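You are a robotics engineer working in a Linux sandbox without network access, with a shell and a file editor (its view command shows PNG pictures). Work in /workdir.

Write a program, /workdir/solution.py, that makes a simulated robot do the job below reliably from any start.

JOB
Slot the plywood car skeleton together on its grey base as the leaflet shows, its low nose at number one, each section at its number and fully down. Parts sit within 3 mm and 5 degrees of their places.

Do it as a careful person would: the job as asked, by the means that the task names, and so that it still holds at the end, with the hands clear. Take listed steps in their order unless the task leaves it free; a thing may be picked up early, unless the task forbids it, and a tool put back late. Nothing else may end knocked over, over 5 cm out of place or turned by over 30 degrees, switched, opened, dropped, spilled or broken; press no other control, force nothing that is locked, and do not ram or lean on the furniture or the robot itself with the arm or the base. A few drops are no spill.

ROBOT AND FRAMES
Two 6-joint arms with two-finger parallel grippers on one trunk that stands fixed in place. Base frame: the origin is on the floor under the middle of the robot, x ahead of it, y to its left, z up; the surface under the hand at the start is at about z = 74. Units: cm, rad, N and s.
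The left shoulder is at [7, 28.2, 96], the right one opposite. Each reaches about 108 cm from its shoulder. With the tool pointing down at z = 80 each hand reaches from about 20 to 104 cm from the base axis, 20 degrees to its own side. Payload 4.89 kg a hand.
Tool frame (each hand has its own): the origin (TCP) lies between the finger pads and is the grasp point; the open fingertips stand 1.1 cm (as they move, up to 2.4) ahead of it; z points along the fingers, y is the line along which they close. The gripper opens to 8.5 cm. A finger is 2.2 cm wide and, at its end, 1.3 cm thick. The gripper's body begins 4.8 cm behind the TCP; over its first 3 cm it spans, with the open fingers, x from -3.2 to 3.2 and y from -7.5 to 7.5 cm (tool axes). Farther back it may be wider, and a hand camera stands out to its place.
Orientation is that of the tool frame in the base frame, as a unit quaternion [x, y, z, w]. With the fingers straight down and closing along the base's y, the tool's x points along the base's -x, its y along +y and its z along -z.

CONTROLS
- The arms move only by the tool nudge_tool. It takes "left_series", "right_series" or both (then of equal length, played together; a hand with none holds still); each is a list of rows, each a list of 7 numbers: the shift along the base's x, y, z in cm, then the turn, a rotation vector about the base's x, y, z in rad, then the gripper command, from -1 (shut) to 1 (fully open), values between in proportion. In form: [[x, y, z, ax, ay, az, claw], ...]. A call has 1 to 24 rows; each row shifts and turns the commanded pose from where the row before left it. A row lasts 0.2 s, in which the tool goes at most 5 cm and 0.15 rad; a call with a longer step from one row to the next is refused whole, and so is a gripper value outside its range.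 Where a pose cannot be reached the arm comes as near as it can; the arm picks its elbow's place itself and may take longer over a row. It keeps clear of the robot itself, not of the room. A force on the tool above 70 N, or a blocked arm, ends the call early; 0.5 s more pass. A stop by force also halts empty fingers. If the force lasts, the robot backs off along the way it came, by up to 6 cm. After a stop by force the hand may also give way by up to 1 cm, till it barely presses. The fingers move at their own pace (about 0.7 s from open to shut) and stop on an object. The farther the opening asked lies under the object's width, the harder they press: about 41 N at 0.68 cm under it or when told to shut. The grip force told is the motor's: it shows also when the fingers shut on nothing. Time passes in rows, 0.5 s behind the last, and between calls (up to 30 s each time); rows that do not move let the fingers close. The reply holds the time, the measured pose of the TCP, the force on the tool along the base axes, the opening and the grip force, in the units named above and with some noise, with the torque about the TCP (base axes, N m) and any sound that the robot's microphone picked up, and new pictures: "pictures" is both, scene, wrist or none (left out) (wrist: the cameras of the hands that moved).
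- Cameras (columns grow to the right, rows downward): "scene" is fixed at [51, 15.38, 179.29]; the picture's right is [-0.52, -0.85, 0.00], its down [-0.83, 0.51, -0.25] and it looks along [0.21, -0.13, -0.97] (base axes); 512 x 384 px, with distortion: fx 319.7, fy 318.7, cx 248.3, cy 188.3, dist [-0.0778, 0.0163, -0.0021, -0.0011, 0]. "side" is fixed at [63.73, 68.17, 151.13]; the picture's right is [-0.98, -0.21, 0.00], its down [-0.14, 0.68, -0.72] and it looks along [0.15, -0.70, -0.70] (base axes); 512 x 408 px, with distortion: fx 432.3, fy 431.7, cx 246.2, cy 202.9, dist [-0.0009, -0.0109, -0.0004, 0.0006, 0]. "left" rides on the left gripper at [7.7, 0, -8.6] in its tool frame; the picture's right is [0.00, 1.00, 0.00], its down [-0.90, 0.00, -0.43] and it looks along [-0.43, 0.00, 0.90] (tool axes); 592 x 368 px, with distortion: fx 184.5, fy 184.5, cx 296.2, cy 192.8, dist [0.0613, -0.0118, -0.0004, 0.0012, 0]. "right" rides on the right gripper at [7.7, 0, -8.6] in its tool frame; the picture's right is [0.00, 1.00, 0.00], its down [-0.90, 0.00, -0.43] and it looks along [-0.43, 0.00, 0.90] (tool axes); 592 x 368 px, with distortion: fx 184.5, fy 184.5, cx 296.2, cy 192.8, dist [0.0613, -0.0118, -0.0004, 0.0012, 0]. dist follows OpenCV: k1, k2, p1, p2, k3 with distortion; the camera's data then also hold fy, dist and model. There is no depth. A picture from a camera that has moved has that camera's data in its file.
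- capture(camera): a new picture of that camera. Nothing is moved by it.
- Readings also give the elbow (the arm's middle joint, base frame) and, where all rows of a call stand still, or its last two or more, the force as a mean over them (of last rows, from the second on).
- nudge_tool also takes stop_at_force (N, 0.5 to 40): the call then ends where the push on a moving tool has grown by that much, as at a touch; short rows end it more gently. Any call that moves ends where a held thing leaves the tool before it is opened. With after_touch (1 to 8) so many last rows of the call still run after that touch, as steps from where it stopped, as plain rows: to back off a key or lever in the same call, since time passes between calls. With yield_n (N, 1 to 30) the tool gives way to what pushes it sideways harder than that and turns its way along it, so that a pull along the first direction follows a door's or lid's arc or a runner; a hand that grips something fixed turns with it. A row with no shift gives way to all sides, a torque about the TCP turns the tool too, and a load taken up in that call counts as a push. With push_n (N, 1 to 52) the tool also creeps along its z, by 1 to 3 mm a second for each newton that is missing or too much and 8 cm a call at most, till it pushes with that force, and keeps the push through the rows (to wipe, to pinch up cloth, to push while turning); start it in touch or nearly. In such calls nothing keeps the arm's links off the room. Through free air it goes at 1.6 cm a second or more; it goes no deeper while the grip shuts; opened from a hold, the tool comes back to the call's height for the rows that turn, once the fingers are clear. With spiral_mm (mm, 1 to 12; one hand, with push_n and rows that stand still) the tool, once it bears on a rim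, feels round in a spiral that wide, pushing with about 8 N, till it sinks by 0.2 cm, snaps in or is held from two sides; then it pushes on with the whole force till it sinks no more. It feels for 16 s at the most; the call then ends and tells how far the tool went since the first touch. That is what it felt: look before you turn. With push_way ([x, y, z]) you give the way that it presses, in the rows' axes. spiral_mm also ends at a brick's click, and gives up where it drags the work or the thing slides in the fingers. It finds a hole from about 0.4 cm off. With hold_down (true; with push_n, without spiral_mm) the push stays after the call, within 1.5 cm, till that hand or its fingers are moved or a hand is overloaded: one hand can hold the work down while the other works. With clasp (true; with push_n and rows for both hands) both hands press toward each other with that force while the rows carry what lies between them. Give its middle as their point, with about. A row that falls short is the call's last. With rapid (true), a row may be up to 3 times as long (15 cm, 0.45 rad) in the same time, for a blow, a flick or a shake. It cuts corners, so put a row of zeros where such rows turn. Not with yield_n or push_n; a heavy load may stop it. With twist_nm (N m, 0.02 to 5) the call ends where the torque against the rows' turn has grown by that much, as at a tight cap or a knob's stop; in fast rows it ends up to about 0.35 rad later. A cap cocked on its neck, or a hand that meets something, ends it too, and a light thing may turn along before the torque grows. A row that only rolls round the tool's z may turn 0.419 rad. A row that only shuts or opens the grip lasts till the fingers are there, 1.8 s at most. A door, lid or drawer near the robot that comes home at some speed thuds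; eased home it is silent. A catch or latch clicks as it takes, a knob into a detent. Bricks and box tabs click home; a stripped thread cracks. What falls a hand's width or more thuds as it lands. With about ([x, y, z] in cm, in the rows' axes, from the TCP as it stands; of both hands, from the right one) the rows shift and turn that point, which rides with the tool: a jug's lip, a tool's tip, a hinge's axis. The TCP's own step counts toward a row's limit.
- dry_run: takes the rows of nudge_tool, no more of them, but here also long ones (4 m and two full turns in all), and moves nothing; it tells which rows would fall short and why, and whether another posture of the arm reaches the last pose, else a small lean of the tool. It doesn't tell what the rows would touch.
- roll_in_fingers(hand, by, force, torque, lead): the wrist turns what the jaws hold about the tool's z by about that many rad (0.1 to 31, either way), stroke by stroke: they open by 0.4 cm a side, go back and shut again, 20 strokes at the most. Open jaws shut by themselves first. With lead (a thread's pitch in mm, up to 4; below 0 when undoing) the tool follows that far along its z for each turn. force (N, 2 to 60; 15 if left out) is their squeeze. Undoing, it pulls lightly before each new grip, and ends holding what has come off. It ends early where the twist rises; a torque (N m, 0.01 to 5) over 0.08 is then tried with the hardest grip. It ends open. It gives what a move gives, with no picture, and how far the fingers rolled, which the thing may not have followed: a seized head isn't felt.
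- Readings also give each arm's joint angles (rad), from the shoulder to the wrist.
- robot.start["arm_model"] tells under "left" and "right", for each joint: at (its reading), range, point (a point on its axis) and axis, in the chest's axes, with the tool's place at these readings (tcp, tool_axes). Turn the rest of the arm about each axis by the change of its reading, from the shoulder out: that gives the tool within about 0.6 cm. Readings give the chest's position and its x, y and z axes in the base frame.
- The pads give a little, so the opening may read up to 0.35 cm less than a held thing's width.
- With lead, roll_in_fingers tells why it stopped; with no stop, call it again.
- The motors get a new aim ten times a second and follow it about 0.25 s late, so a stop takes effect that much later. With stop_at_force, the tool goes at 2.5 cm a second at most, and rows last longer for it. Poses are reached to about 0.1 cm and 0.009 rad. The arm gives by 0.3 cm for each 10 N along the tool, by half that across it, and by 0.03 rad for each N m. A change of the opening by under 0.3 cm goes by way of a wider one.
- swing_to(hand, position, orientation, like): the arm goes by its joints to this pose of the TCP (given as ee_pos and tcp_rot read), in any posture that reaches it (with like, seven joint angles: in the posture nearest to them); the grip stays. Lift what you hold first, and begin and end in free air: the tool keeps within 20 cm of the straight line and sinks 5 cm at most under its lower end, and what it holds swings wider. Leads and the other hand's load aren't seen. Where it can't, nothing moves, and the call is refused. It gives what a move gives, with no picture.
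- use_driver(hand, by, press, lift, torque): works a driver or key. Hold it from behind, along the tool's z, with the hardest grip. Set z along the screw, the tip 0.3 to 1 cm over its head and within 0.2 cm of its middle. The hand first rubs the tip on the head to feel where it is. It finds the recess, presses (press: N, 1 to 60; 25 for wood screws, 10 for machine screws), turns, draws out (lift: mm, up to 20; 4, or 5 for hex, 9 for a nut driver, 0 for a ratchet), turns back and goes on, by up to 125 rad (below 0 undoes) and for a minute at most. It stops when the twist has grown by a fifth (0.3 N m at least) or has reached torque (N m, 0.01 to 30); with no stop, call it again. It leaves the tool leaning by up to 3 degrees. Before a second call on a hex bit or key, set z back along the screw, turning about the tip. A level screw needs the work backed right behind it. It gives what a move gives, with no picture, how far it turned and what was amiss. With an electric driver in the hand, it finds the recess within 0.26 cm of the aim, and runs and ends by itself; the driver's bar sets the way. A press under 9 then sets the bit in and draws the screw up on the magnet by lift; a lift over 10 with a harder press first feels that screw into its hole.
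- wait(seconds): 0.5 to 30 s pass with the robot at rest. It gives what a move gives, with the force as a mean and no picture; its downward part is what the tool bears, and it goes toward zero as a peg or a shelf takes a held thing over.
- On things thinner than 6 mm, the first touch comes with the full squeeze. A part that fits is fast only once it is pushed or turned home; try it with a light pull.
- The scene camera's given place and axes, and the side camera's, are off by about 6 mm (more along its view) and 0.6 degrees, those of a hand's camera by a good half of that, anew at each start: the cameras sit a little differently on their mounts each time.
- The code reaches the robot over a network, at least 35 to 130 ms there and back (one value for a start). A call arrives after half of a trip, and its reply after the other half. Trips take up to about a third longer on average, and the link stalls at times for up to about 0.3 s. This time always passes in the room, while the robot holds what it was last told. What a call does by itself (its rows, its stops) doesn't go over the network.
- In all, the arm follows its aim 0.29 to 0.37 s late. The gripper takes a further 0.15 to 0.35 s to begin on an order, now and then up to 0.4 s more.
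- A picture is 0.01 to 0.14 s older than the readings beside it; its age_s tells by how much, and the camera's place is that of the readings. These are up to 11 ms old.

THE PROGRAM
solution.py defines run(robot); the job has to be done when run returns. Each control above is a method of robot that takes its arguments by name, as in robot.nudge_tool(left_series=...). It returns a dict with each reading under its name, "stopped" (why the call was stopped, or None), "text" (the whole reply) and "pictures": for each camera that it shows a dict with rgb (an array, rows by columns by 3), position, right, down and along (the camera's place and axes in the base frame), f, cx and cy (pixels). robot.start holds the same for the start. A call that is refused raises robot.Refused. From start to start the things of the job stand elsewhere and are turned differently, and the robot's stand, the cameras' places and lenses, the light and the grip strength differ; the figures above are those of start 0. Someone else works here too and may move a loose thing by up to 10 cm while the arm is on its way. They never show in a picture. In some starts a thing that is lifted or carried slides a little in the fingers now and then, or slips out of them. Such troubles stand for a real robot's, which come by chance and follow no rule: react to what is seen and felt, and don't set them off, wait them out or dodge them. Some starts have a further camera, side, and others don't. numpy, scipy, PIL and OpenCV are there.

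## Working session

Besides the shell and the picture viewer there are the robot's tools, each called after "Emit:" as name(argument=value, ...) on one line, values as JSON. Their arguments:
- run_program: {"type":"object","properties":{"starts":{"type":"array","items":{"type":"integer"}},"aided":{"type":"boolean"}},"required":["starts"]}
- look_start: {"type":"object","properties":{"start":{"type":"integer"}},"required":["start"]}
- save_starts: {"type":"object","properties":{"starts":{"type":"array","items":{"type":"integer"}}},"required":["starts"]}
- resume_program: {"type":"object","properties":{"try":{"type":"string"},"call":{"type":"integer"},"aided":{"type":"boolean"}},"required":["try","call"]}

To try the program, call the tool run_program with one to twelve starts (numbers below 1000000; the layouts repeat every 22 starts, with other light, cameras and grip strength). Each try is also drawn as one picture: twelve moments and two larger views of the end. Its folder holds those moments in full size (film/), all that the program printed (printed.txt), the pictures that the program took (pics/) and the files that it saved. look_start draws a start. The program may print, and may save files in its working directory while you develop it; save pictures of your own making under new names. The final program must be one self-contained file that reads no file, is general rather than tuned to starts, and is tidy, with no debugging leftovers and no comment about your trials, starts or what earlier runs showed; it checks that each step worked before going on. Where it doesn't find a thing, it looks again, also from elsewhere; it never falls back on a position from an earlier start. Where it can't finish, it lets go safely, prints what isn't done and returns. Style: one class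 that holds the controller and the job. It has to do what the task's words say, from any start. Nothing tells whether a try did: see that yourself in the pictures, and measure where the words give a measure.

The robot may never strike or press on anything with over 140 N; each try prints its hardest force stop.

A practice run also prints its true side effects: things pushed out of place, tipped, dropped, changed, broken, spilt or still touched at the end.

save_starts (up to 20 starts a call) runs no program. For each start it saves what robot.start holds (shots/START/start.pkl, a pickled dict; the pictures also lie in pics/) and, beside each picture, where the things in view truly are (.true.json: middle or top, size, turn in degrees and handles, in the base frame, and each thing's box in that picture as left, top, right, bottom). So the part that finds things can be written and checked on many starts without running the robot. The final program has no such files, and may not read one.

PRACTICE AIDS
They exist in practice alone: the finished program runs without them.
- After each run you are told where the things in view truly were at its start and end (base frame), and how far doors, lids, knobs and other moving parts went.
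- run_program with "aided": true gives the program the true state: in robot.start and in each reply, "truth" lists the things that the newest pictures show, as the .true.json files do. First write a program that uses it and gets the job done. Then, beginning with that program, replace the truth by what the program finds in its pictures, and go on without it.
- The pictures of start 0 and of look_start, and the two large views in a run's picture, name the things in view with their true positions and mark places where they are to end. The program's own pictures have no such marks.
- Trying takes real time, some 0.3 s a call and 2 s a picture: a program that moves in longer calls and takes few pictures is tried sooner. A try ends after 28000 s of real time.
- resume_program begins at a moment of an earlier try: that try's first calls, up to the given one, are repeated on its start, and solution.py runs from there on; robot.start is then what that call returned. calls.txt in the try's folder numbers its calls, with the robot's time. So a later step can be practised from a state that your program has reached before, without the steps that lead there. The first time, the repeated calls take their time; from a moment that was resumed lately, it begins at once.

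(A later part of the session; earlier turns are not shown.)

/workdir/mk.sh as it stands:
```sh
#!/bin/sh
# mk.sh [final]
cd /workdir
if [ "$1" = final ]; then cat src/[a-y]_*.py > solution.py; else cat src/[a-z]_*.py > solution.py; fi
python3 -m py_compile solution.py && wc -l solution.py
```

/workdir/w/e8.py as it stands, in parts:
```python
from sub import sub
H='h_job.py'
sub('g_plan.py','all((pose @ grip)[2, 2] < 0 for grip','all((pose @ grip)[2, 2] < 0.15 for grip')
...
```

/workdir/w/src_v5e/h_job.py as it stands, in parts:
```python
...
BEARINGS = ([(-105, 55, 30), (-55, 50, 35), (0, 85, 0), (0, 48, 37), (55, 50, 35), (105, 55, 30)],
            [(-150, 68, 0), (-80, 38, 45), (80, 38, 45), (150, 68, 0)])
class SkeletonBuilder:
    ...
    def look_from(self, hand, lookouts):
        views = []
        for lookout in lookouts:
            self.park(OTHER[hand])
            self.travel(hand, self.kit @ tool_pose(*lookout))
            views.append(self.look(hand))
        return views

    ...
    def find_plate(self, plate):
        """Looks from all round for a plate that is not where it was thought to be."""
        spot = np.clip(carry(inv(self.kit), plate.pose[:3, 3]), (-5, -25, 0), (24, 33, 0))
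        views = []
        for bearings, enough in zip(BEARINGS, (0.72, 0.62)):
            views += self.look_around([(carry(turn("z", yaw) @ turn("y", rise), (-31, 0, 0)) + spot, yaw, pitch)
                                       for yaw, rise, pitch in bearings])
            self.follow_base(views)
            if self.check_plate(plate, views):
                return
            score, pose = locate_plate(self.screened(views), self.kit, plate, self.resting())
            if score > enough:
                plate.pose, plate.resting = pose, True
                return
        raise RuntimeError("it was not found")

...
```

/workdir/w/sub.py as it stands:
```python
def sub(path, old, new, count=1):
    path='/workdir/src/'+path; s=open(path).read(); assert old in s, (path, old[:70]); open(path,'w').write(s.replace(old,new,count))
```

Emit:
run_program(starts=[0,1,2,4,6,7,12,13,17,18,19,9])

```text
start 0: the program ran to its end; ended at 536 s after 224 calls; force stops 0; side effects: none; picture: runs/033_start0/film.png
truly, at the start (base frame, cm): wooden wheel disc middle [65.5, -23.4, 77.5], turned -131.0 degrees; wooden wheel disc middle [75.5, -35.8, 74.7], turned 178.0 degrees; wooden wheel disc middle [93.9, -26.0, 77.5], turned 57.0 degrees; wooden wheel disc middle [91.1, -35.2, 76.7], turned 86.0 degrees; plywood side profile middle [87.1, 0.5, 80.7], turned -90.0 degrees; plywood side profile middle [92.6, 0.5, 80.7], turned -90.0 degrees; plywood section middle [69.7, 29.5, 77.6], turned -90.0 degrees; plywood section middle [79.1, 29.5, 78.1], turned -90.0 degrees; plywood section middle [93.2, 29.5, 79.4], turned -90.0 degrees; plywood section middle [83.8, 29.5, 80.1], turned -90.0 degrees; plywood section middle [88.5, 29.5, 79.9],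 turned -90.0 degrees; plywood section middle [74.4, 29.5, 79.5], turned -90.0 degrees; plywood section middle [65.0, 29.5, 78.7], turned -90.0 degrees; grey skeleton base middle [72.0, 0.5, 76.7], turned -90.0 degrees; skeleton project board middle [79.1, 4.0, 75.7], turned -90.0 degrees
truly, at the end (base frame, cm): wooden wheel disc middle [65.5, -23.4, 77.5], turned -131.0 degrees; wooden wheel disc middle [75.5, -35.8, 74.7], turned 178.0 degrees; wooden wheel disc middle [93.9, -26.0, 77.5], turned 57.0 degrees; wooden wheel disc middle [91.1, -35.2, 76.7], turned 86.0 degrees; plywood side profile middle [75.9, 0.5, 81.9], turned -90.0 degrees; plywood side profile middle [69.9, 0.4, 81.9], turned -90.0 degrees; plywood section middle [69.7, 29.5, 77.6], turned -90.0 degrees; plywood section middle [79.1, 29.5, 78.1], turned -90.0 degrees; plywood section middle [93.2, 29.5, 79.4], turned -90.0 degrees; plywood section middle [83.8, 29.5, 80.1], turned -90.0 degrees; plywood section middle [88.5, 29.5, 79.9], turned -90.0 degrees; plywood section middle [74.4, 29.5, 79.5], turned -90.0 degrees; plywood section middle [65.0, 29.5, 78.7], turned -90.0 degrees
calls | 224 | time | 535.9 | place_plate ('it slipped out of the fingers') | place_plate ('it slipped out of the fingers') | place_plate ('it slipped out of the fingers')

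start 1: the program ran to its end; ended at 381 s after 154 calls; force stops 0; side effects: none; picture: runs/033_start1/film.png
truly, at the start (base frame, cm): wooden wheel disc middle [94.7, -41.2, 76.7], turned 28.0 degrees; wooden wheel disc middle [79.6, -40.7, 76.7], turned -114.0 degrees; wooden wheel disc middle [100.1, -33.3, 77.5], turned 74.0 degrees; wooden wheel disc middle [80.2, -27.0, 77.5], turned 161.0 degrees; plywood side profile middle [92.1, -4.5, 80.7], turned -90.0 degrees; plywood side profile middle [97.6, -4.5, 80.7], turned -90.0 degrees; plywood section middle [74.7, 24.5, 77.6], turned -90.0 degrees; plywood section middle [84.1, 24.5, 78.1], turned -90.0 degrees; plywood section middle [98.2, 24.5, 79.4], turned -90.0 degrees; plywood section middle [88.8, 24.5, 80.1], turned -90.0 degrees; plywood section middle [93.5, 24.5, 79.9], turned -90.0 degrees; plywood section middle [79.4, 24.5, 79.5], turned -90.0 degrees; plywood section middle [70.0, 24.5, 78.7], turned -90.0 degrees; grey skeleton base middle [77.0, -4.5, 76.7], turned -90.0 degrees; skeleton project board middle [84.1, -1.0, 75.7], turned -90.0 degrees
truly, at the end (base frame, cm): wooden wheel disc middle [94.7, -41.2, 76.7], turned 28.0 degrees; wooden wheel disc middle [79.6, -40.7, 76.7], turned -114.0 degrees; wooden wheel disc middle [100.1, -33.3, 77.5], turned 74.0 degrees; wooden wheel disc middle [80.2, -27.0, 77.5], turned 161.0 degrees; plywood side profile middle [80.9, -4.6, 81.9], turned -90.0 degrees; plywood side profile middle [74.9, -4.5, 81.9], turned -90.0 degrees; plywood section middle [74.7, 24.5, 77.6], turned -90.0 degrees; plywood section middle [84.1, 24.5, 78.1], turned -90.0 degrees; plywood section middle [98.2, 24.5, 79.4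], turned -90.0 degrees; plywood section middle [88.8, 24.5, 80.1], turned -90.0 degrees; plywood section middle [93.5, 24.5, 79.9], turned -90.0 degrees; plywood section middle [79.4, 24.5, 79.5], turned -90.0 degrees; plywood section middle [70.0, 24.5, 78.7], turned -90.0 degrees
calls | 154 | time | 380.8 | place_plate ('it slipped out of the fingers') | place_plate ('it slipped out of the fingers')

start 2: the program ran to its end; ended at 486 s after 192 calls; force stops 0; side effects: none; picture: runs/033_start2/film.png
truly, at the start (base frame, cm): wooden wheel disc middle [68.1, -35.6, 76.7], turned -170.0 degrees; wooden wheel disc middle [94.1, -24.2, 77.5], turned -50.0 degrees; wooden wheel disc middle [86.4, -35.2, 76.7], turned 90.0 degrees; wooden wheel disc middle [61.9, -35.9, 76.7], turned 65.0 degrees; plywood side profile middle [87.1, 0.5, 80.7], turned -90.0 degrees; plywood side profile middle [92.6, 0.5, 80.7], turned -90.0 degrees; plywood section middle [69.7, 29.5, 77.6], turned -90.0 degrees; plywood section middle [79.1, 29.5, 78.1], turned -90.0 degrees; plywood section middle [93.2, 29.5, 79.4], turned -90.0 degrees; plywood section middle [83.8, 29.5, 80.1], turned -90.0 degrees; plywood section middle [88.5, 29.5, 79.9], turned -90.0 degrees; plywood section middle [74.4, 29.5, 79.5], turned -90.0 degrees; plywood section middle [65.0, 29.5, 78.7], turned -90.0 degrees; grey skeleton base middle [72.0, 0.5, 76.7], turned -90.0 degrees; skeleton project board middle [79.1, 4.0, 75.7], turned -90.0 degrees
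truly, at the end (base frame, cm): wooden wheel disc middle [68.1, -35.6, 76.7], turned -170.0 degrees; wooden wheel disc middle [94.1, -24.2, 77.5], turned -50.0 degrees; wooden wheel disc middle [86.4, -35.2, 76.7], turned 90.0 degrees; wooden wheel disc middle [61.9, -35.9, 76.7], turned 65.0 degrees; plywood side profile middle [75.9, 0.4, 81.9], turned -90.0 degrees; plywood side profile middle [69.9, 0.4, 81.9], turned -90.0 degrees; plywood section middle [69.7, 29.5, 77.6], turned -90.0 degrees; plywood section middle [79.1, 29.5, 78.1], turned -90.0 degrees; plywood section middle [93.2, 29.5, 79.4], turned -90.0 degrees; plywood section middle [83.8, 29.5, 80.1], turned -90.0 degrees; plywood section middle [88.5, 29.5, 79.9], turned -90.0 degrees; plywood section middle [74.4, 29.5, 79.5], turned -90.0 degrees; plywood section middle [65.0, 29.5, 78.7], turned -90.0 degrees
calls | 192 | time | 485.8 | place_plate ('it slipped out of the fingers') | place_plate ('it slipped out of the fingers')

start 4: the program ran to its end; ended at 998 s after 386 calls; force stops 0; side effects: none; picture: runs/033_start4/film.png
truly, at the start (base frame, cm): wooden wheel disc middle [88.7, -17.2, 77.5], turned -45.0 degrees; wooden wheel disc middle [95.5, -18.6, 77.5], turned -139.0 degrees; wooden wheel disc middle [73.7, -24.8, 76.7], turned -156.0 degrees; wooden wheel disc middle [72.9, -12.4, 77.5], turned 13.0 degrees; plywood side profile middle [87.1, 10.5, 80.7], turned -90.0 degrees; plywood side profile middle [92.6, 10.5, 80.7], turned -90.0 degrees; plywood section middle [69.7, 39.5, 77.6], turned -90.0 degrees; plywood section middle [79.1, 39.5, 78.1], turned -90.0 degrees; plywood section middle [93.2, 39.5, 79.4], turned -90.0 degrees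; plywood section middle [83.8, 39.5, 80.1], turned -90.0 degrees; plywood section middle [88.5, 39.5, 79.9], turned -90.0 degrees; plywood section middle [74.4, 39.5, 79.5], turned -90.0 degrees; plywood section middle [65.0, 39.5, 78.7], turned -90.0 degrees; grey skeleton base middle [72.0, 10.5, 76.7], turned -90.0 degrees
truly, at the end (base frame, cm): wooden wheel disc middle [88.6, -17.4, 77.5], turned -45.0 degrees; wooden wheel disc middle [95.5, -18.8, 77.5], turned -139.0 degrees; wooden wheel disc middle [73.7, -24.8, 76.7], turned -156.0 degrees; wooden wheel disc middle [72.9, -12.6, 77.5], turned 13.0 degrees; plywood side profile middle [75.9, 10.4, 81.9], turned -90.0 degrees; plywood side profile middle [69.9, 10.3, 81.9], turned -90.0 degrees; plywood section middle [69.7, 39.3, 77.6], turned -90.0 degrees; plywood section middle [79.1, 39.3, 78.1], turned -90.0 degrees; plywood section middle [93.2, 39.3, 79.4], turned -90.0 degrees; plywood section middle [83.9, 41.7, 80.1], turned -91.0 degrees; plywood section middle [88.5, 39.3, 79.9], turned -90.0 degrees; plywood section middle [74.4, 39.3, 79.5], turned -90.0 degrees; plywood section middle [65.0, 39.3, 78.7], turned -90.0 degrees
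calls | 386 | time | 998.0 | place_plate ('it slipped out of the fingers') | place_plate ('it slipped out of the fingers') | place_plate ('it did not come free') | place_plate ('it did not come free') | place_plate ('it did not come free') | place_plate ('it did not come free')

start 6: the program ran to its end; ended at 434 s after 181 calls; force stops 0; side effects: none; picture: runs/033_start6/film.png
truly, at the start (base frame, cm): wooden wheel disc middle [64.4, -18.0, 77.5], turned 16.0 degrees; wooden wheel disc middle [75.1, -30.1, 74.7], turned -18.0 degrees; wooden wheel disc middle [94.4, -21.9, 77.5], turned -71.0 degrees; wooden wheel disc middle [88.0, -19.2, 77.5], turned 78.0 degrees; plywood side profile middle [87.1, 5.5, 80.7], turned -90.0 degrees; plywood side profile middle [92.6, 5.5, 80.7], turned -90.0 degrees; plywood section middle [69.7, 34.5, 77.6], turned -90.0 degrees; plywood section middle [79.1, 34.5, 78.1], turned -90.0 degrees; plywood section middle [93.2, 34.5, 79.4], turned -90.0 degrees; plywood section middle [83.8, 34.5, 80.1], turned -90.0 degrees; plywood section middle [88.5, 34.5, 79.9], turned -90.0 degrees; plywood section middle [74.4, 34.5, 79.5], turned -90.0 degrees; plywood section middle [65.0, 34.5, 78.7], turned -90.0 degrees; grey skeleton base middle [72.0, 5.5, 76.7], turned -90.0 degrees; skeleton project board middle [79.1, 9.0, 75.7], turned -90.0 degrees
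truly, at the end (base frame, cm): wooden wheel disc middle [64.4, -18.0, 77.5], turned 16.0 degrees; wooden wheel disc middle [75.1, -30.1, 74.7], turned -18.0 degrees; wooden wheel disc middle [94.4, -21.9, 77.5], turned -71.0 degrees; wooden wheel disc middle [88.0, -19.2, 77.5], turned 78.0 degrees; plywood side profile middle [75.9, 5.4, 81.9], turned -90.0 degrees; plywood side profile middle [69.9, 5.4, 81.9], turned -90.0 degrees; plywood section middle [69.7, 34.5, 77.6], turned -90.0 degrees; plywood section middle [79.1, 34.5, 78.1], turned -90.0 degrees; plywood section middle [93.2, 34.5, 79.4], turned -90.0 degrees; plywood section middle [83.8, 34.5, 80.1], turned -90.0 degrees; plywood section middle [88.5, 34.5, 79.9], turned -90.0 degrees; plywood section middle [74.4, 34.5, 79.5], turned -90.0 degrees; plywood section middle [65.0, 34.5, 78.7], turned -90.0 degrees
calls | 181 | time | 434.2 | place_plate ('it slipped out of the fingers') | place_plate ('it slipped out of the fingers')

start 7: the program ran to its end; ended at 512 s after 196 calls; force stops 0; side effects: none; picture: runs/033_start7/film.png
truly, at the start (base frame, cm): wooden wheel disc middle [79.1, -40.3, 76.7], turned -60.0 degrees; wooden wheel disc middle [102.2, -29.4, 76.7], turned 91.0 degrees; wooden wheel disc middle [67.9, -39.3, 76.7], turned -118.0 degrees; wooden wheel disc middle [70.4, -30.7, 77.5], turned 149.0 degrees; plywood side profile middle [87.1, -4.5, 80.7], turned -90.0 degrees; plywood side profile middle [92.6, -4.5, 80.7], turned -90.0 degrees; plywood section middle [69.7, 24.5, 77.6], turned -90.0 degrees; plywood section middle [79.1, 24.5, 78.1], turned -90.0 degrees; plywood section middle [93.2, 24.5, 79.4], turned -90.0 degrees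; plywood section middle [83.8, 24.5, 80.1], turned -90.0 degrees; plywood section middle [88.5, 24.5, 79.9], turned -90.0 degrees; plywood section middle [74.4, 24.5, 79.5], turned -90.0 degrees; plywood section middle [65.0, 24.5, 78.7], turned -90.0 degrees; grey skeleton base middle [72.0, -4.5, 76.7], turned -90.0 degrees; skeleton project board middle [79.1, -1.0, 75.7], turned -90.0 degrees
truly, at the end (base frame, cm): wooden wheel disc middle [79.1, -40.3, 76.7], turned -60.0 degrees; wooden wheel disc middle [102.2, -29.4, 76.7], turned 91.0 degrees; wooden wheel disc middle [67.9, -39.3, 76.7], turned -118.0 degrees; wooden wheel disc middle [70.4, -30.7, 77.5], turned 149.0 degrees; plywood side profile middle [75.9, -4.5, 81.9], turned -90.0 degrees; plywood side profile middle [69.9, -4.5, 81.9], turned -90.0 degrees; plywood section middle [69.7, 24.5, 77.6], turned -90.0 degrees; plywood section middle [79.1, 24.5, 78.1], turned -90.0 degrees; plywood section middle [93.2, 24.5, 79.4], turned -90.0 degrees; plywood section middle [83.8, 24.5, 80.1], turned -90.0 degrees; plywood section middle [88.5, 24.5, 79.9], turned -90.0 degrees; plywood section middle [74.4, 24.5, 79.5], turned -90.0 degrees; plywood section middle [65.0, 24.5, 78.7], turned -90.0 degrees
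calls | 196 | time | 511.8 | place_plate ('it slipped out of the fingers') | place_plate ('it slipped out of the fingers')

start 12: the program ran to its end; ended at 1355 s after 487 calls; force stops 0; side effects: none; picture: runs/033_start12/film.png
truly, at the start (base frame, cm): wooden wheel disc middle [92.3, -35.6, 76.7], turned 1.0 degrees; wooden wheel disc middle [82.3, -14.8, 77.5], turned 103.0 degrees; wooden wheel disc middle [93.9, -29.1, 77.5], turned 46.0 degrees; wooden wheel disc middle [71.1, -35.3, 76.7], turned 49.0 degrees; plywood side profile middle [87.1, 0.5, 80.7], turned -90.0 degrees; plywood side profile middle [92.6, 0.5, 80.7], turned -90.0 degrees; plywood section middle [69.7, 29.5, 77.6], turned -90.0 degrees; plywood section middle [79.1, 29.5, 78.1], turned -90.0 degrees; plywood section middle [93.2, 29.5, 79.4], turned -90.0 degrees; plywood section middle [83.8, 29.5, 80.1], turned -90.0 degrees; plywood section middle [88.5, 29.5, 79.9], turned -90.0 degrees; plywood section middle [74.4, 29.5, 79.5], turned -90.0 degrees; plywood section middle [65.0, 29.5, 78.7], turned -90.0 degrees; grey skeleton base middle [72.0, 0.5, 76.7], turned -90.0 degrees; skeleton project board middle [79.1, 4.0, 75.7], turned -90.0 degrees
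truly, at the end (base frame, cm): wooden wheel disc middle [92.3, -35.6, 76.7], turned 1.0 degrees; wooden wheel disc middle [86.1, -16.0, 75.5], turned 110.0 degrees; wooden wheel disc middle [94.0, -29.2, 77.5], turned 46.0 degrees; wooden wheel disc middle [71.1, -35.3, 76.7], turned 49.0 degrees; plywood side profile middle [76.1, 0.5, 81.9], turned -90.0 degrees; plywood side profile middle [70.1, 0.5, 81.9], turned -90.0 degrees; plywood section middle [69.9, 29.5, 77.6], turned -90.0 degrees; plywood section middle [79.3, 29.5, 78.1], turned -90.0 degrees; plywood section middle [93.4, 29.5, 79.4], turned -90.0 degrees; plywood section middle [84.0, 29.5, 80.1], turned -90.0 degrees; plywood section middle [88.7, 29.5, 79.9], turned -90.0 degrees; plywood section middle [74.6, 29.5, 79.5], turned -90.0 degrees; plywood section middle [65.2, 29.5, 78.7], turned -90.0 degrees
calls | 487 | time | 1354.8 | place_plate ('it slipped out of the fingers') | place_plate ('it slipped out of the fingers') | place_plate ('the fingers met something on their way down') | place_plate ('the fingers met something on their way down') | place_plate ('the fingers met something on their way down') | place_plate ('it did not come free') | place_plate ('it did not come free') | place_plate ('it does not sit in its place')

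start 13: the program ran to its end; ended at 582 s after 237 calls; force stops 0; side effects: none; picture: runs/033_start13/film.png
truly, at the start (base frame, cm): wooden wheel disc middle [69.2, -21.1, 77.5], turned -16.0 degrees; wooden wheel disc middle [93.2, -34.6, 76.7], turned -142.0 degrees; wooden wheel disc middle [84.0, -35.3, 76.7], turned -96.0 degrees; wooden wheel disc middle [80.1, -28.5, 77.5], turned 68.0 degrees; plywood side profile middle [87.1, 0.5, 80.7], turned -90.0 degrees; plywood side profile middle [92.6, 0.5, 80.7], turned -90.0 degrees; plywood section middle [69.7, 29.5, 77.6], turned -90.0 degrees; plywood section middle [79.1, 29.5, 78.1], turned -90.0 degrees; plywood section middle [93.2, 29.5, 79.4], turned -90.0 degrees; plywood section middle [83.8, 29.5, 80.1], turned -90.0 degrees; plywood section middle [88.5, 29.5, 79.9], turned -90.0 degrees; plywood section middle [74.4, 29.5, 79.5], turned -90.0 degrees; plywood section middle [65.0, 29.5, 78.7], turned -90.0 degrees; grey skeleton base middle [72.0, 0.5, 76.7], turned -90.0 degrees
truly, at the end (base frame, cm): wooden wheel disc middle [69.2, -21.1, 77.5], turned -16.0 degrees; wooden wheel disc middle [93.2, -34.6, 76.7], turned -142.0 degrees; wooden wheel disc middle [84.0, -35.3, 76.7], turned -96.0 degrees; wooden wheel disc middle [80.1, -28.5, 77.5], turned 68.0 degrees; plywood side profile middle [75.9, 0.4, 81.9], turned -90.0 degrees; plywood side profile middle [69.9, 0.5, 81.9], turned -90.0 degrees; plywood section middle [69.7, 29.5, 77.6], turned -90.0 degrees; plywood section middle [79.1, 29.5, 78.1], turned -90.0 degrees; plywood section middle [93.2, 29.5, 79.4], turned -90.0 degrees; plywood section middle [83.8, 29.5, 80.1], turned -90.0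 degrees; plywood section middle [88.5, 29.5, 79.9], turned -90.0 degrees; plywood section middle [74.4, 29.5, 79.5], turned -90.0 degrees; plywood section middle [65.0, 29.5, 78.7], turned -90.0 degrees
calls | 237 | time | 581.6 | place_plate ('it slipped out of the fingers') | place_plate ('it slipped out of the fingers') | place_plate ('it did not come free')

start 17: the program ran to its end; ended at 471 s after 188 calls; force stops 0; side effects: none; picture: runs/033_start17/film.png
truly, at the start (base frame, cm): wooden wheel disc middle [98.2, -29.5, 76.7], turned 116.0 degrees; wooden wheel disc middle [72.4, -40.7, 76.7], turned 0.0 degrees; wooden wheel disc middle [95.3, -39.0, 76.7], turned 100.0 degrees; wooden wheel disc middle [89.0, -40.7, 76.7], turned 120.0 degrees; plywood side profile middle [87.1, -4.5, 80.7], turned -90.0 degrees; plywood side profile middle [92.6, -4.5, 80.7], turned -90.0 degrees; plywood section middle [69.7, 24.5, 77.6], turned -90.0 degrees; plywood section middle [79.1, 24.5, 78.1], turned -90.0 degrees; plywood section middle [93.2, 24.5, 79.4], turned -90.0 degrees; plywood section middle [83.8, 24.5, 80.1], turned -90.0 degrees; plywood section middle [88.5, 24.5, 79.9], turned -90.0 degrees; plywood section middle [74.4, 24.5, 79.5], turned -90.0 degrees; plywood section middle [65.0, 24.5, 78.7], turned -90.0 degrees; grey skeleton base middle [72.0, -4.5, 76.7], turned -90.0 degrees; skeleton project board middle [79.1, -1.0, 75.7], turned -90.0 degrees
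truly, at the end (base frame, cm): wooden wheel disc middle [98.2, -29.5, 76.7], turned 116.0 degrees; wooden wheel disc middle [72.4, -40.7, 76.7], turned 0.0 degrees; wooden wheel disc middle [95.3, -39.0, 76.7], turned 100.0 degrees; wooden wheel disc middle [89.0, -40.7, 76.7], turned 120.0 degrees; plywood side profile middle [75.9, -4.6, 81.9], turned -90.0 degrees; plywood side profile middle [69.9, -4.6, 81.9], turned -90.0 degrees; plywood section middle [69.7, 24.5, 77.6], turned -90.0 degrees; plywood section middle [79.1, 24.5, 78.1], turned -90.0 degrees; plywood section middle [93.2, 24.5, 79.4], turned -90.0 degrees; plywood section middle [83.8, 24.5, 80.1], turned -90.0 degrees; plywood section middle [88.5, 24.5, 79.9], turned -90.0 degrees; plywood section middle [74.4, 24.5, 79.5], turned -90.0 degrees; plywood section middle [65.0, 24.5, 78.7], turned -90.0 degrees
calls | 188 | time | 470.9 | place_plate ('it slipped out of the fingers') | place_plate ('it slipped out of the fingers')

start 18: the program ran to its end; ended at 718 s after 278 calls; force stops 0; side effects: none; picture: runs/033_start18/film.png
truly, at the start (base frame, cm): wooden wheel disc middle [83.8, -8.5, 77.5], turned 84.0 degrees; wooden wheel disc middle [66.2, -29.3, 76.7], turned 134.0 degrees; wooden wheel disc middle [84.0, -15.1, 77.5], turned 7.0 degrees; wooden wheel disc middle [97.5, 9.6, 76.7], turned -98.0 degrees; plywood side profile middle [87.1, 5.5, 80.7], turned -90.0 degrees; plywood side profile middle [92.6, 5.5, 80.7], turned -90.0 degrees; plywood section middle [69.7, 34.5, 77.6], turned -90.0 degrees; plywood section middle [79.1, 34.5, 78.1], turned -90.0 degrees; plywood section middle [93.2, 34.5, 79.4], turned -90.0 degrees;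 plywood section middle [83.8, 34.5, 80.1], turned -90.0 degrees; plywood section middle [88.5, 34.5, 79.9], turned -90.0 degrees; plywood section middle [74.4, 34.5, 79.5], turned -90.0 degrees; plywood section middle [65.0, 34.5, 78.7], turned -90.0 degrees; grey skeleton base middle [72.0, 5.5, 76.7], turned -90.0 degrees; skeleton project board middle [79.1, 9.0, 75.7], turned -90.0 degrees
truly, at the end (base frame, cm): wooden wheel disc middle [82.3, -9.9, 76.3], turned 142.0 degrees; wooden wheel disc middle [66.2, -29.3, 76.7], turned 134.0 degrees; wooden wheel disc middle [84.0, -15.1, 77.5], turned 7.0 degrees; wooden wheel disc middle [97.5, 9.6, 76.7], turned -98.0 degrees; plywood side profile middle [75.9, 5.5, 81.9], turned -90.0 degrees; plywood side profile middle [69.8, 5.5, 81.9], turned -90.0 degrees; plywood section middle [69.7, 34.5, 77.6], turned -90.0 degrees; plywood section middle [79.1, 34.5, 78.1], turned -90.0 degrees; plywood section middle [93.2, 34.5, 79.4], turned -90.0 degrees; plywood section middle [83.8, 34.5, 80.1], turned -90.0 degrees; plywood section middle [88.5, 34.5, 79.9], turned -90.0 degrees; plywood section middle [74.4, 34.5, 79.5], turned -90.0 degrees; plywood section middle [65.0, 34.5, 78.7], turned -90.0 degrees
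calls | 278 | time | 718.2 | place_plate ('it slipped out of the fingers') | place_plate ('it slipped out of the fingers') | place_plate ('it does not sit in its place')

start 19: the program ran to its end; ended at 1080 s after 362 calls; force stops 0; side effects: none; picture: runs/033_start19/film.png
truly, at the start (base frame, cm): wooden wheel disc middle [64.2, -34.8, 76.7], turned 16.0 degrees; wooden wheel disc middle [72.7, -28.9, 77.5], turned 89.0 degrees; wooden wheel disc middle [101.1, -28.0, 76.7], turned -86.0 degrees; wooden wheel disc middle [82.6, -34.3, 76.7], turned 26.0 degrees; plywood side profile middle [87.1, 0.5, 80.7], turned -90.0 degrees; plywood side profile middle [92.6, 0.5, 80.7], turned -90.0 degrees; plywood section middle [69.7, 29.5, 77.6], turned -90.0 degrees; plywood section middle [79.1, 29.5, 78.1], turned -90.0 degrees; plywood section middle [93.2, 29.5, 79.4], turned -90.0 degrees; plywood section middle [83.8, 29.5, 80.1], turned -90.0 degrees; plywood section middle [88.5, 29.5, 79.9], turned -90.0 degrees; plywood section middle [74.4, 29.5, 79.5], turned -90.0 degrees; plywood section middle [65.0, 29.5, 78.7], turned -90.0 degrees; grey skeleton base middle [72.0, 0.5, 76.7], turned -90.0 degrees; skeleton project board middle [79.1, 4.0, 75.7], turned -90.0 degrees
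truly, at the end (base frame, cm): wooden wheel disc middle [64.2, -34.8, 76.7], turned 16.0 degrees; wooden wheel disc middle [72.7, -28.9, 77.5], turned 89.0 degrees; wooden wheel disc middle [101.1, -28.0, 76.7], turned -86.0 degrees; wooden wheel disc middle [82.6, -34.3, 76.7], turned 26.0 degrees; plywood side profile middle [75.8, 0.5, 81.9], turned -90.0 degrees; plywood side profile middle [76.3, 0.5, 84.5], turned -90.0 degrees; plywood section middle [69.7, 29.5, 77.6], turned -90.0 degrees; plywood section middle [79.1, 29.5, 78.1], turned -90.0 degrees; plywood section middle [93.2, 29.5, 79.4], turned -90.0 degrees; plywood section middle [83.8, 29.5, 80.1], turned -90.0 degrees; plywood section middle [88.5, 29.5, 79.9], turned -90.0 degrees; plywood section middle [74.4, 29.5, 79.5], turned -90.0 degrees; plywood section middle [65.0, 29.5, 78.7], turned -90.0 degrees
Not done: the near side profile is not in place. Last try: it was not found.
calls | 362 | time | 1079.9 | place_plate ('it slipped out of the fingers') | place_plate ('it slipped out of the fingers')

start 9: the program ran to its end; ended at 330 s after 137 calls; force stops 0; side effects: none; picture: runs/033_start9/film.png
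truly, at the start (base frame, cm): wooden wheel disc middle [62.6, -23.4, 77.5], turned -26.0 degrees; wooden wheel disc middle [78.2, -23.0, 77.5], turned 178.0 degrees; wooden wheel disc middle [80.9, -36.4, 76.7], turned -43.0 degrees; wooden wheel disc middle [97.5, -17.4, 76.7], turned -78.0 degrees; plywood side profile middle [87.1, 0.5, 80.7], turned -90.0 degrees; plywood side profile middle [92.6, 0.5, 80.7], turned -90.0 degrees; plywood section middle [69.7, 29.5, 77.6], turned -90.0 degrees; plywood section middle [79.1, 29.5, 78.1], turned -90.0 degrees; plywood section middle [93.2, 29.5, 79.4], turned -90.0 degrees; plywood section middle [83.8, 29.5, 80.1], turned -90.0 degrees; plywood section middle [88.5, 29.5, 79.9], turned -90.0 degrees; plywood section middle [74.4, 29.5, 79.5], turned -90.0 degrees; plywood section middle [65.0, 29.5, 78.7], turned -90.0 degrees; grey skeleton base middle [72.0, 0.5, 76.7], turned -90.0 degrees; skeleton project board middle [79.1, 4.0, 75.7], turned -90.0 degrees
truly, at the end (base frame, cm): wooden wheel disc middle [62.6, -23.4, 77.5], turned -26.0 degrees; wooden wheel disc middle [78.2, -23.0, 77.5], turned 178.0 degrees; wooden wheel disc middle [80.9, -36.4, 76.7], turned -43.0 degrees; wooden wheel disc middle [97.5, -17.4, 76.7], turned -78.0 degrees; plywood side profile middle [75.9, 0.4, 81.9], turned -90.0 degrees; plywood side profile middle [69.9, 0.5, 81.9], turned -90.0 degrees; plywood section middle [69.7, 29.5, 77.6], turned -90.0 degrees; plywood section middle [79.1, 29.5, 78.1], turned -90.0 degrees; plywood section middle [93.2, 29.5, 79.4], turned -90.0 degrees; plywood section middle [83.8, 29.5, 80.1], turned -90.0 degrees; plywood section middle [88.5, 29.5, 79.9], turned -90.0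 degrees; plywood section middle [74.4, 29.5, 79.5], turned -90.0 degrees; plywood section middle [65.0, 29.5, 78.7], turned -90.0 degrees
calls | 137 | time | 330.2 | place_plate ('it slipped out of the fingers') | place_plate ('it slipped out of the fingers')
```

```bash
cd /workdir; ./mk.sh final; grep -n "DROP\|locate_plate\|fit_base" runs/033_start19/log.txt | cut -c1-170 | head -24; grep -n "fit_plate" runs/033_start19/log.txt | sed -n 4,14p | cut -c1-220
```

```text
1855 solution.py
107:   DROP the far side profile 6 11
129:   fit_base  moved [ 0.01 -0.01  0.  ] [0.   0.   0.03]
141:   locate_plate 0.75 [ 5.37 -0.12  0.12] x[-0.0, 1.0, -0.0] y[-1.0, -0.0, -0.0] z[-0.0, 0.0, 1.0] (10s)
162:   fit_base  moved [0. 0. 0.] [0.   0.   0.08]
248:   DROP the near side profile 12 22
269:   fit_base  moved [ 0.01 -0.    0.  ] [ 0.    0.   -0.07]
277:   locate_plate 0.51 [3.88 0.12 2.58] x[0.01, 1.0, 0.01] y[-1.0, 0.01, 0.02] z[0.02, -0.01, 1.0] (11s)
287:   fit_base  moved [-0. -0.  0.] [ 0.    0.   -0.02]
295:   locate_plate 0.49 [3.78 0.04 2.42] x[0.0, 1.0, -0.0] y[-1.0, 0.0, 0.02] z[0.02, 0.0, 1.0] (15s)
311:   fit_base  moved [0.01 0.   0.  ] [0.   0.   0.05]
321:   locate_plate 0.50 [3.88 0.08 2.64] x[0.01, 1.0, 0.01] y[-1.0, 0.01, 0.01] z[0.01, -0.01, 1.0] (12s)
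331:   fit_base  moved [-0. -0.  0.] [ 0.    0.   -0.03]
340:   locate_plate 0.48 [3.84 0.04 2.37] x[0.0, 1.0, 0.0] y[-1.0, 0.0, 0.01] z[0.01, -0.0, 1.0] (14s)
356:   fit_base  moved [-0.    0.01  0.  ] [0.   0.   0.01]
365:   locate_plate 0.47 [3.49 0.06 2.7 ] x[-0.01, 1.0, 0.0] y[-1.0, -0.01, 0.05] z[0.05, -0.0, 1.0] (10s)
375:   fit_base  moved [-0.  0.  0.] [0. 0. 0.]
387:   locate_plate 0.51 [3.84 0.04 2.36] x[0.0, 1.0, -0.0] y[-1.0, 0.0, 0.01] z[0.01, 0.0, 1.0] (14s)
403:   fit_base  moved [ 0.01 -0.02  0.  ] [ 0.  0. -0.]
411:   locate_plate 0.48 [3.87 0.11 2.63] x[0.01, 1.0, 0.01] y[-1.0, 0.01, 0.01] z[0.01, -0.01, 1.0] (10s)
421:   fit_base  moved [0. 0. 0.] [ 0.    0.   -0.01]
432:   locate_plate 0.49 [3.83 0.04 2.37] x[0.0, 1.0, 0.0] y[-1.0, 0.0, 0.01] z[0.01, -0.0, 1.0] (14s)
448:   fit_base  moved [-0.01  0.01  0.  ] [0.   0.   0.02]
458:   locate_plate 0.49 [3.86 0.1  2.61] x[0.01, 1.0, 0.01] y[-1.0, 0.01, 0.02] z[0.02, -0.01, 1.0] (11s)
468:   fit_base  moved [-0.  0.  0.] [ 0.    0.   -0.02]
137:   fit_plate the far side profile share [0.57 0.76 0.66 0.79 0.78 0.58] moved [-0.03 -0.18  0.13] [-1.18 -0.05  0.39] misfit 0.18 at [ 5.37 -0.12  0.12] x[-0.0, 1.0, -0.0] y[-1.0, -0.0, -0.0] z[-0.0, 0.0, 1.0]
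138:   fit_plate the far side profile share [0.39 0.62 0.48 0.55 0.61 0.37] moved [0.07 0.02 0.18] [ 1.2   0.06 -0.37] misfit 0.23 at [5.34 4.09 0.15] x[-0.0, 1.0, 0.0] y[-1.0, -0.0, 0.0] z[0.0, -0.0, 1.0]
139:   fit_plate the far side profile share [0.38 0.61 0.39 0.55 0.64 0.42] moved [-0.25 -0.15  0.11] [ 0.36  0.6  -0.11] misfit 0.31 at [ 5.36 -4.33  0.19] x[-0.0, 1.0, -0.01] y[-1.0, -0.0, 0.0] z[0.0, 0.01, 1.0]
140:   fit_plate the far side profile share [0.56 0.76 0.63 0.77 0.8  0.59] moved [ 0.65 -0.22 -0.85] [ 0.11 -4.25 -0.04] misfit 1.12 at [ 5.37 -0.12  0.12] x[-0.0, 1.0, -0.0] y[-1.0, -0.0, -0.0] z[-0.0, 0.0, 1.0]
235:   fit_plate the far side profile share [0.78 0.67] moved [ 0.02 -0.08  0.03] [-0.87 -0.06 -0.12] misfit 0.07 at [4.08 0.02 0.03] x[0.0, 1.0, 0.0] y[-1.0, 0.0, -0.02] z[-0.02, -0.0, 1.0]
236:   fit_plate the far side profile share [0.78 0.68] moved [ 0.02 -0.08 -0.86] [-0.87 -0.03 -0.12] misfit 0.86 at [4.08 0.02 0.04] x[0.0, 1.0, 0.0] y[-1.0, 0.0, -0.02] z[-0.02, -0.0, 1.0]
237:   fit_plate the far side profile share [0.64 0.41] moved [ 0.02 -0.01  0.49] [-0.54 -0.01  0.01] misfit 0.49 at [4.01 0.02 2.29] x[-0.0, 1.0, 0.0] y[-1.0, -0.0, -0.01] z[-0.01, -0.0, 1.0]
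270:   fit_plate the near side profile share [0.12 0.14 0.07 0.11 0.17 0.16] moved [-0.16 -0.    0.22] [-0.15  1.42  0.18] misfit 0.31 at [-2.   -0.16  0.22] x[-0.0, 1.0, -0.02] y[-1.0, -0.0, -0.0] z[-0.0, 0.02, 1.0]
271:   fit_plate the near side profile share [0.13 0.15 0.09 0.13 0.14 0.15] moved [-0.04 -0.21  0.07] [-0.69 -0.1  -1.08] misfit 0.21 at [-1.79 -0.04  0.97] x[0.02, 1.0, 0.0] y[-1.0, 0.02, -0.01] z[-0.01, -0.0, 1.0]
272:   fit_plate the near side profile share [0.16 0.18 0.08 0.16 0.15 0.17] moved [0.38 0.07 0.6 ] [-0.64 -2.63  0.26] misfit 0.65 at [-2.07  0.38  2.4 ] x[-0.0, 1.0, 0.05] y[-1.0, -0.0, -0.01] z[-0.01, -0.05, 1.0]
288:   fit_plate the near side profile share [0.14 0.12 0.09 0.11 0.14 0.16 0.22 0.1  0.16 0.13] moved [-0.1   0.07  0.32] [0.31 1.41 0.05] misfit 0.37 at [-2.07 -0.1   0.32] x[-0.0, 1.0, -0.02] y[-1.0, -0.0, 0.01] z[0.0
```

```bash
cd /workdir; grep -n "capture" runs/033_start19/log.txt | awk -F: '$1>230' | head -12 | tr '\n' ' '; python3 w/sumc.py 033 4 12 13 18 0 | cut -c1-400
```

```text
233:#105 capture left 234:#106 capture right 242:#109 capture left 257:#120 capture left 259:#122 capture left 261:#124 capture left 263:#126 capture left 266:#129 capture right 268:#131 capture right 279:#133 capture right 281:#135 capture right 284:#138 capture left --- start 4
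  e profile D7/22 slip <0.81 8.4,0.2,1.1 y1.00 z0.08> notfree <0.84 8.3,1.8,1.1 y1.00 z0.08> notfree <..> notfree <0.82 8.4,5.4,1.2 y1.00 z0.07> notfree <..>
--- start 12
  e profile D12/23 slip <0.28 24.2,-5.4,-1.6 y0.75 z0.66> <0.37 8.6,5.1,10.0 y0.06 z-1.00> NOTFOUND <..> <0.36 8.7,2.9,10.2 y0.06 z-1.00> NOTFOUND <0.29 23.6,2.5,-0.5 y0.79 z0.62> <0.65 6.0,0.2,0.3 y0.17 z0.99> fingersmet <0.66 6.1,0.2,0.6 y0.18 z0.98> <..> fingersmet <..> <0.73 6.1,0.2,0.6 y0.18 z0.98> fingersmet <..> <..> notfree <0.81 6.7,0.2,1.4 y1.00 z0.04> notfree <0.81 6.3,2.0,1.2 y1.00 z0.
--- start 13
  e profile D13/22 slip <0.81 2.0,0.1,0.1 y0.00 z1.00> notfree <0.81 3.0,0.0,2.8 y1.00 z0.01>
--- start 18
  e profile D5/22 slip <0.68 14.7,0.4,0.5 y0.89 z0.45> <..> notsit <0.71 -2.1,0.2,1.1 y0.00 z1.00> <..>
--- start 0
  e profile D0/11 slip <0.79 15.1,-0.1,-1.1 y0.00 z1.00> slip <0.78 15.0,0.1,-1.2 y0.01 z1.00>
```

```bash
cd /workdir/w; python3 - <<'E'
from sub import sub
H='h_job.py'
sub(H,'''        """Looks from all round for a plate that is not where it was thought to be."""
''','''        """Looks from all round for a plate that is not where it was thought to be; each vain search asks for less."""
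''')
sub(H,'''        views = []
        for bearings, enough in zip(BEARINGS, (0.72, 0.62)):''','''        views, leniency = [], 0.06 * min(plate.setbacks.count("it was not found"), 3)
        for bearings, enough in zip(BEARINGS, (0.72, 0.62)):''')
sub(H,'if score > enough:\n                plate.pose','if score > enough - leniency:\n                plate.pose')
E
cd ..; rm -rf w/src_v5e; cp -r src w/src_v5e; ./mk.sh
```

```text
1957 solution.py
```

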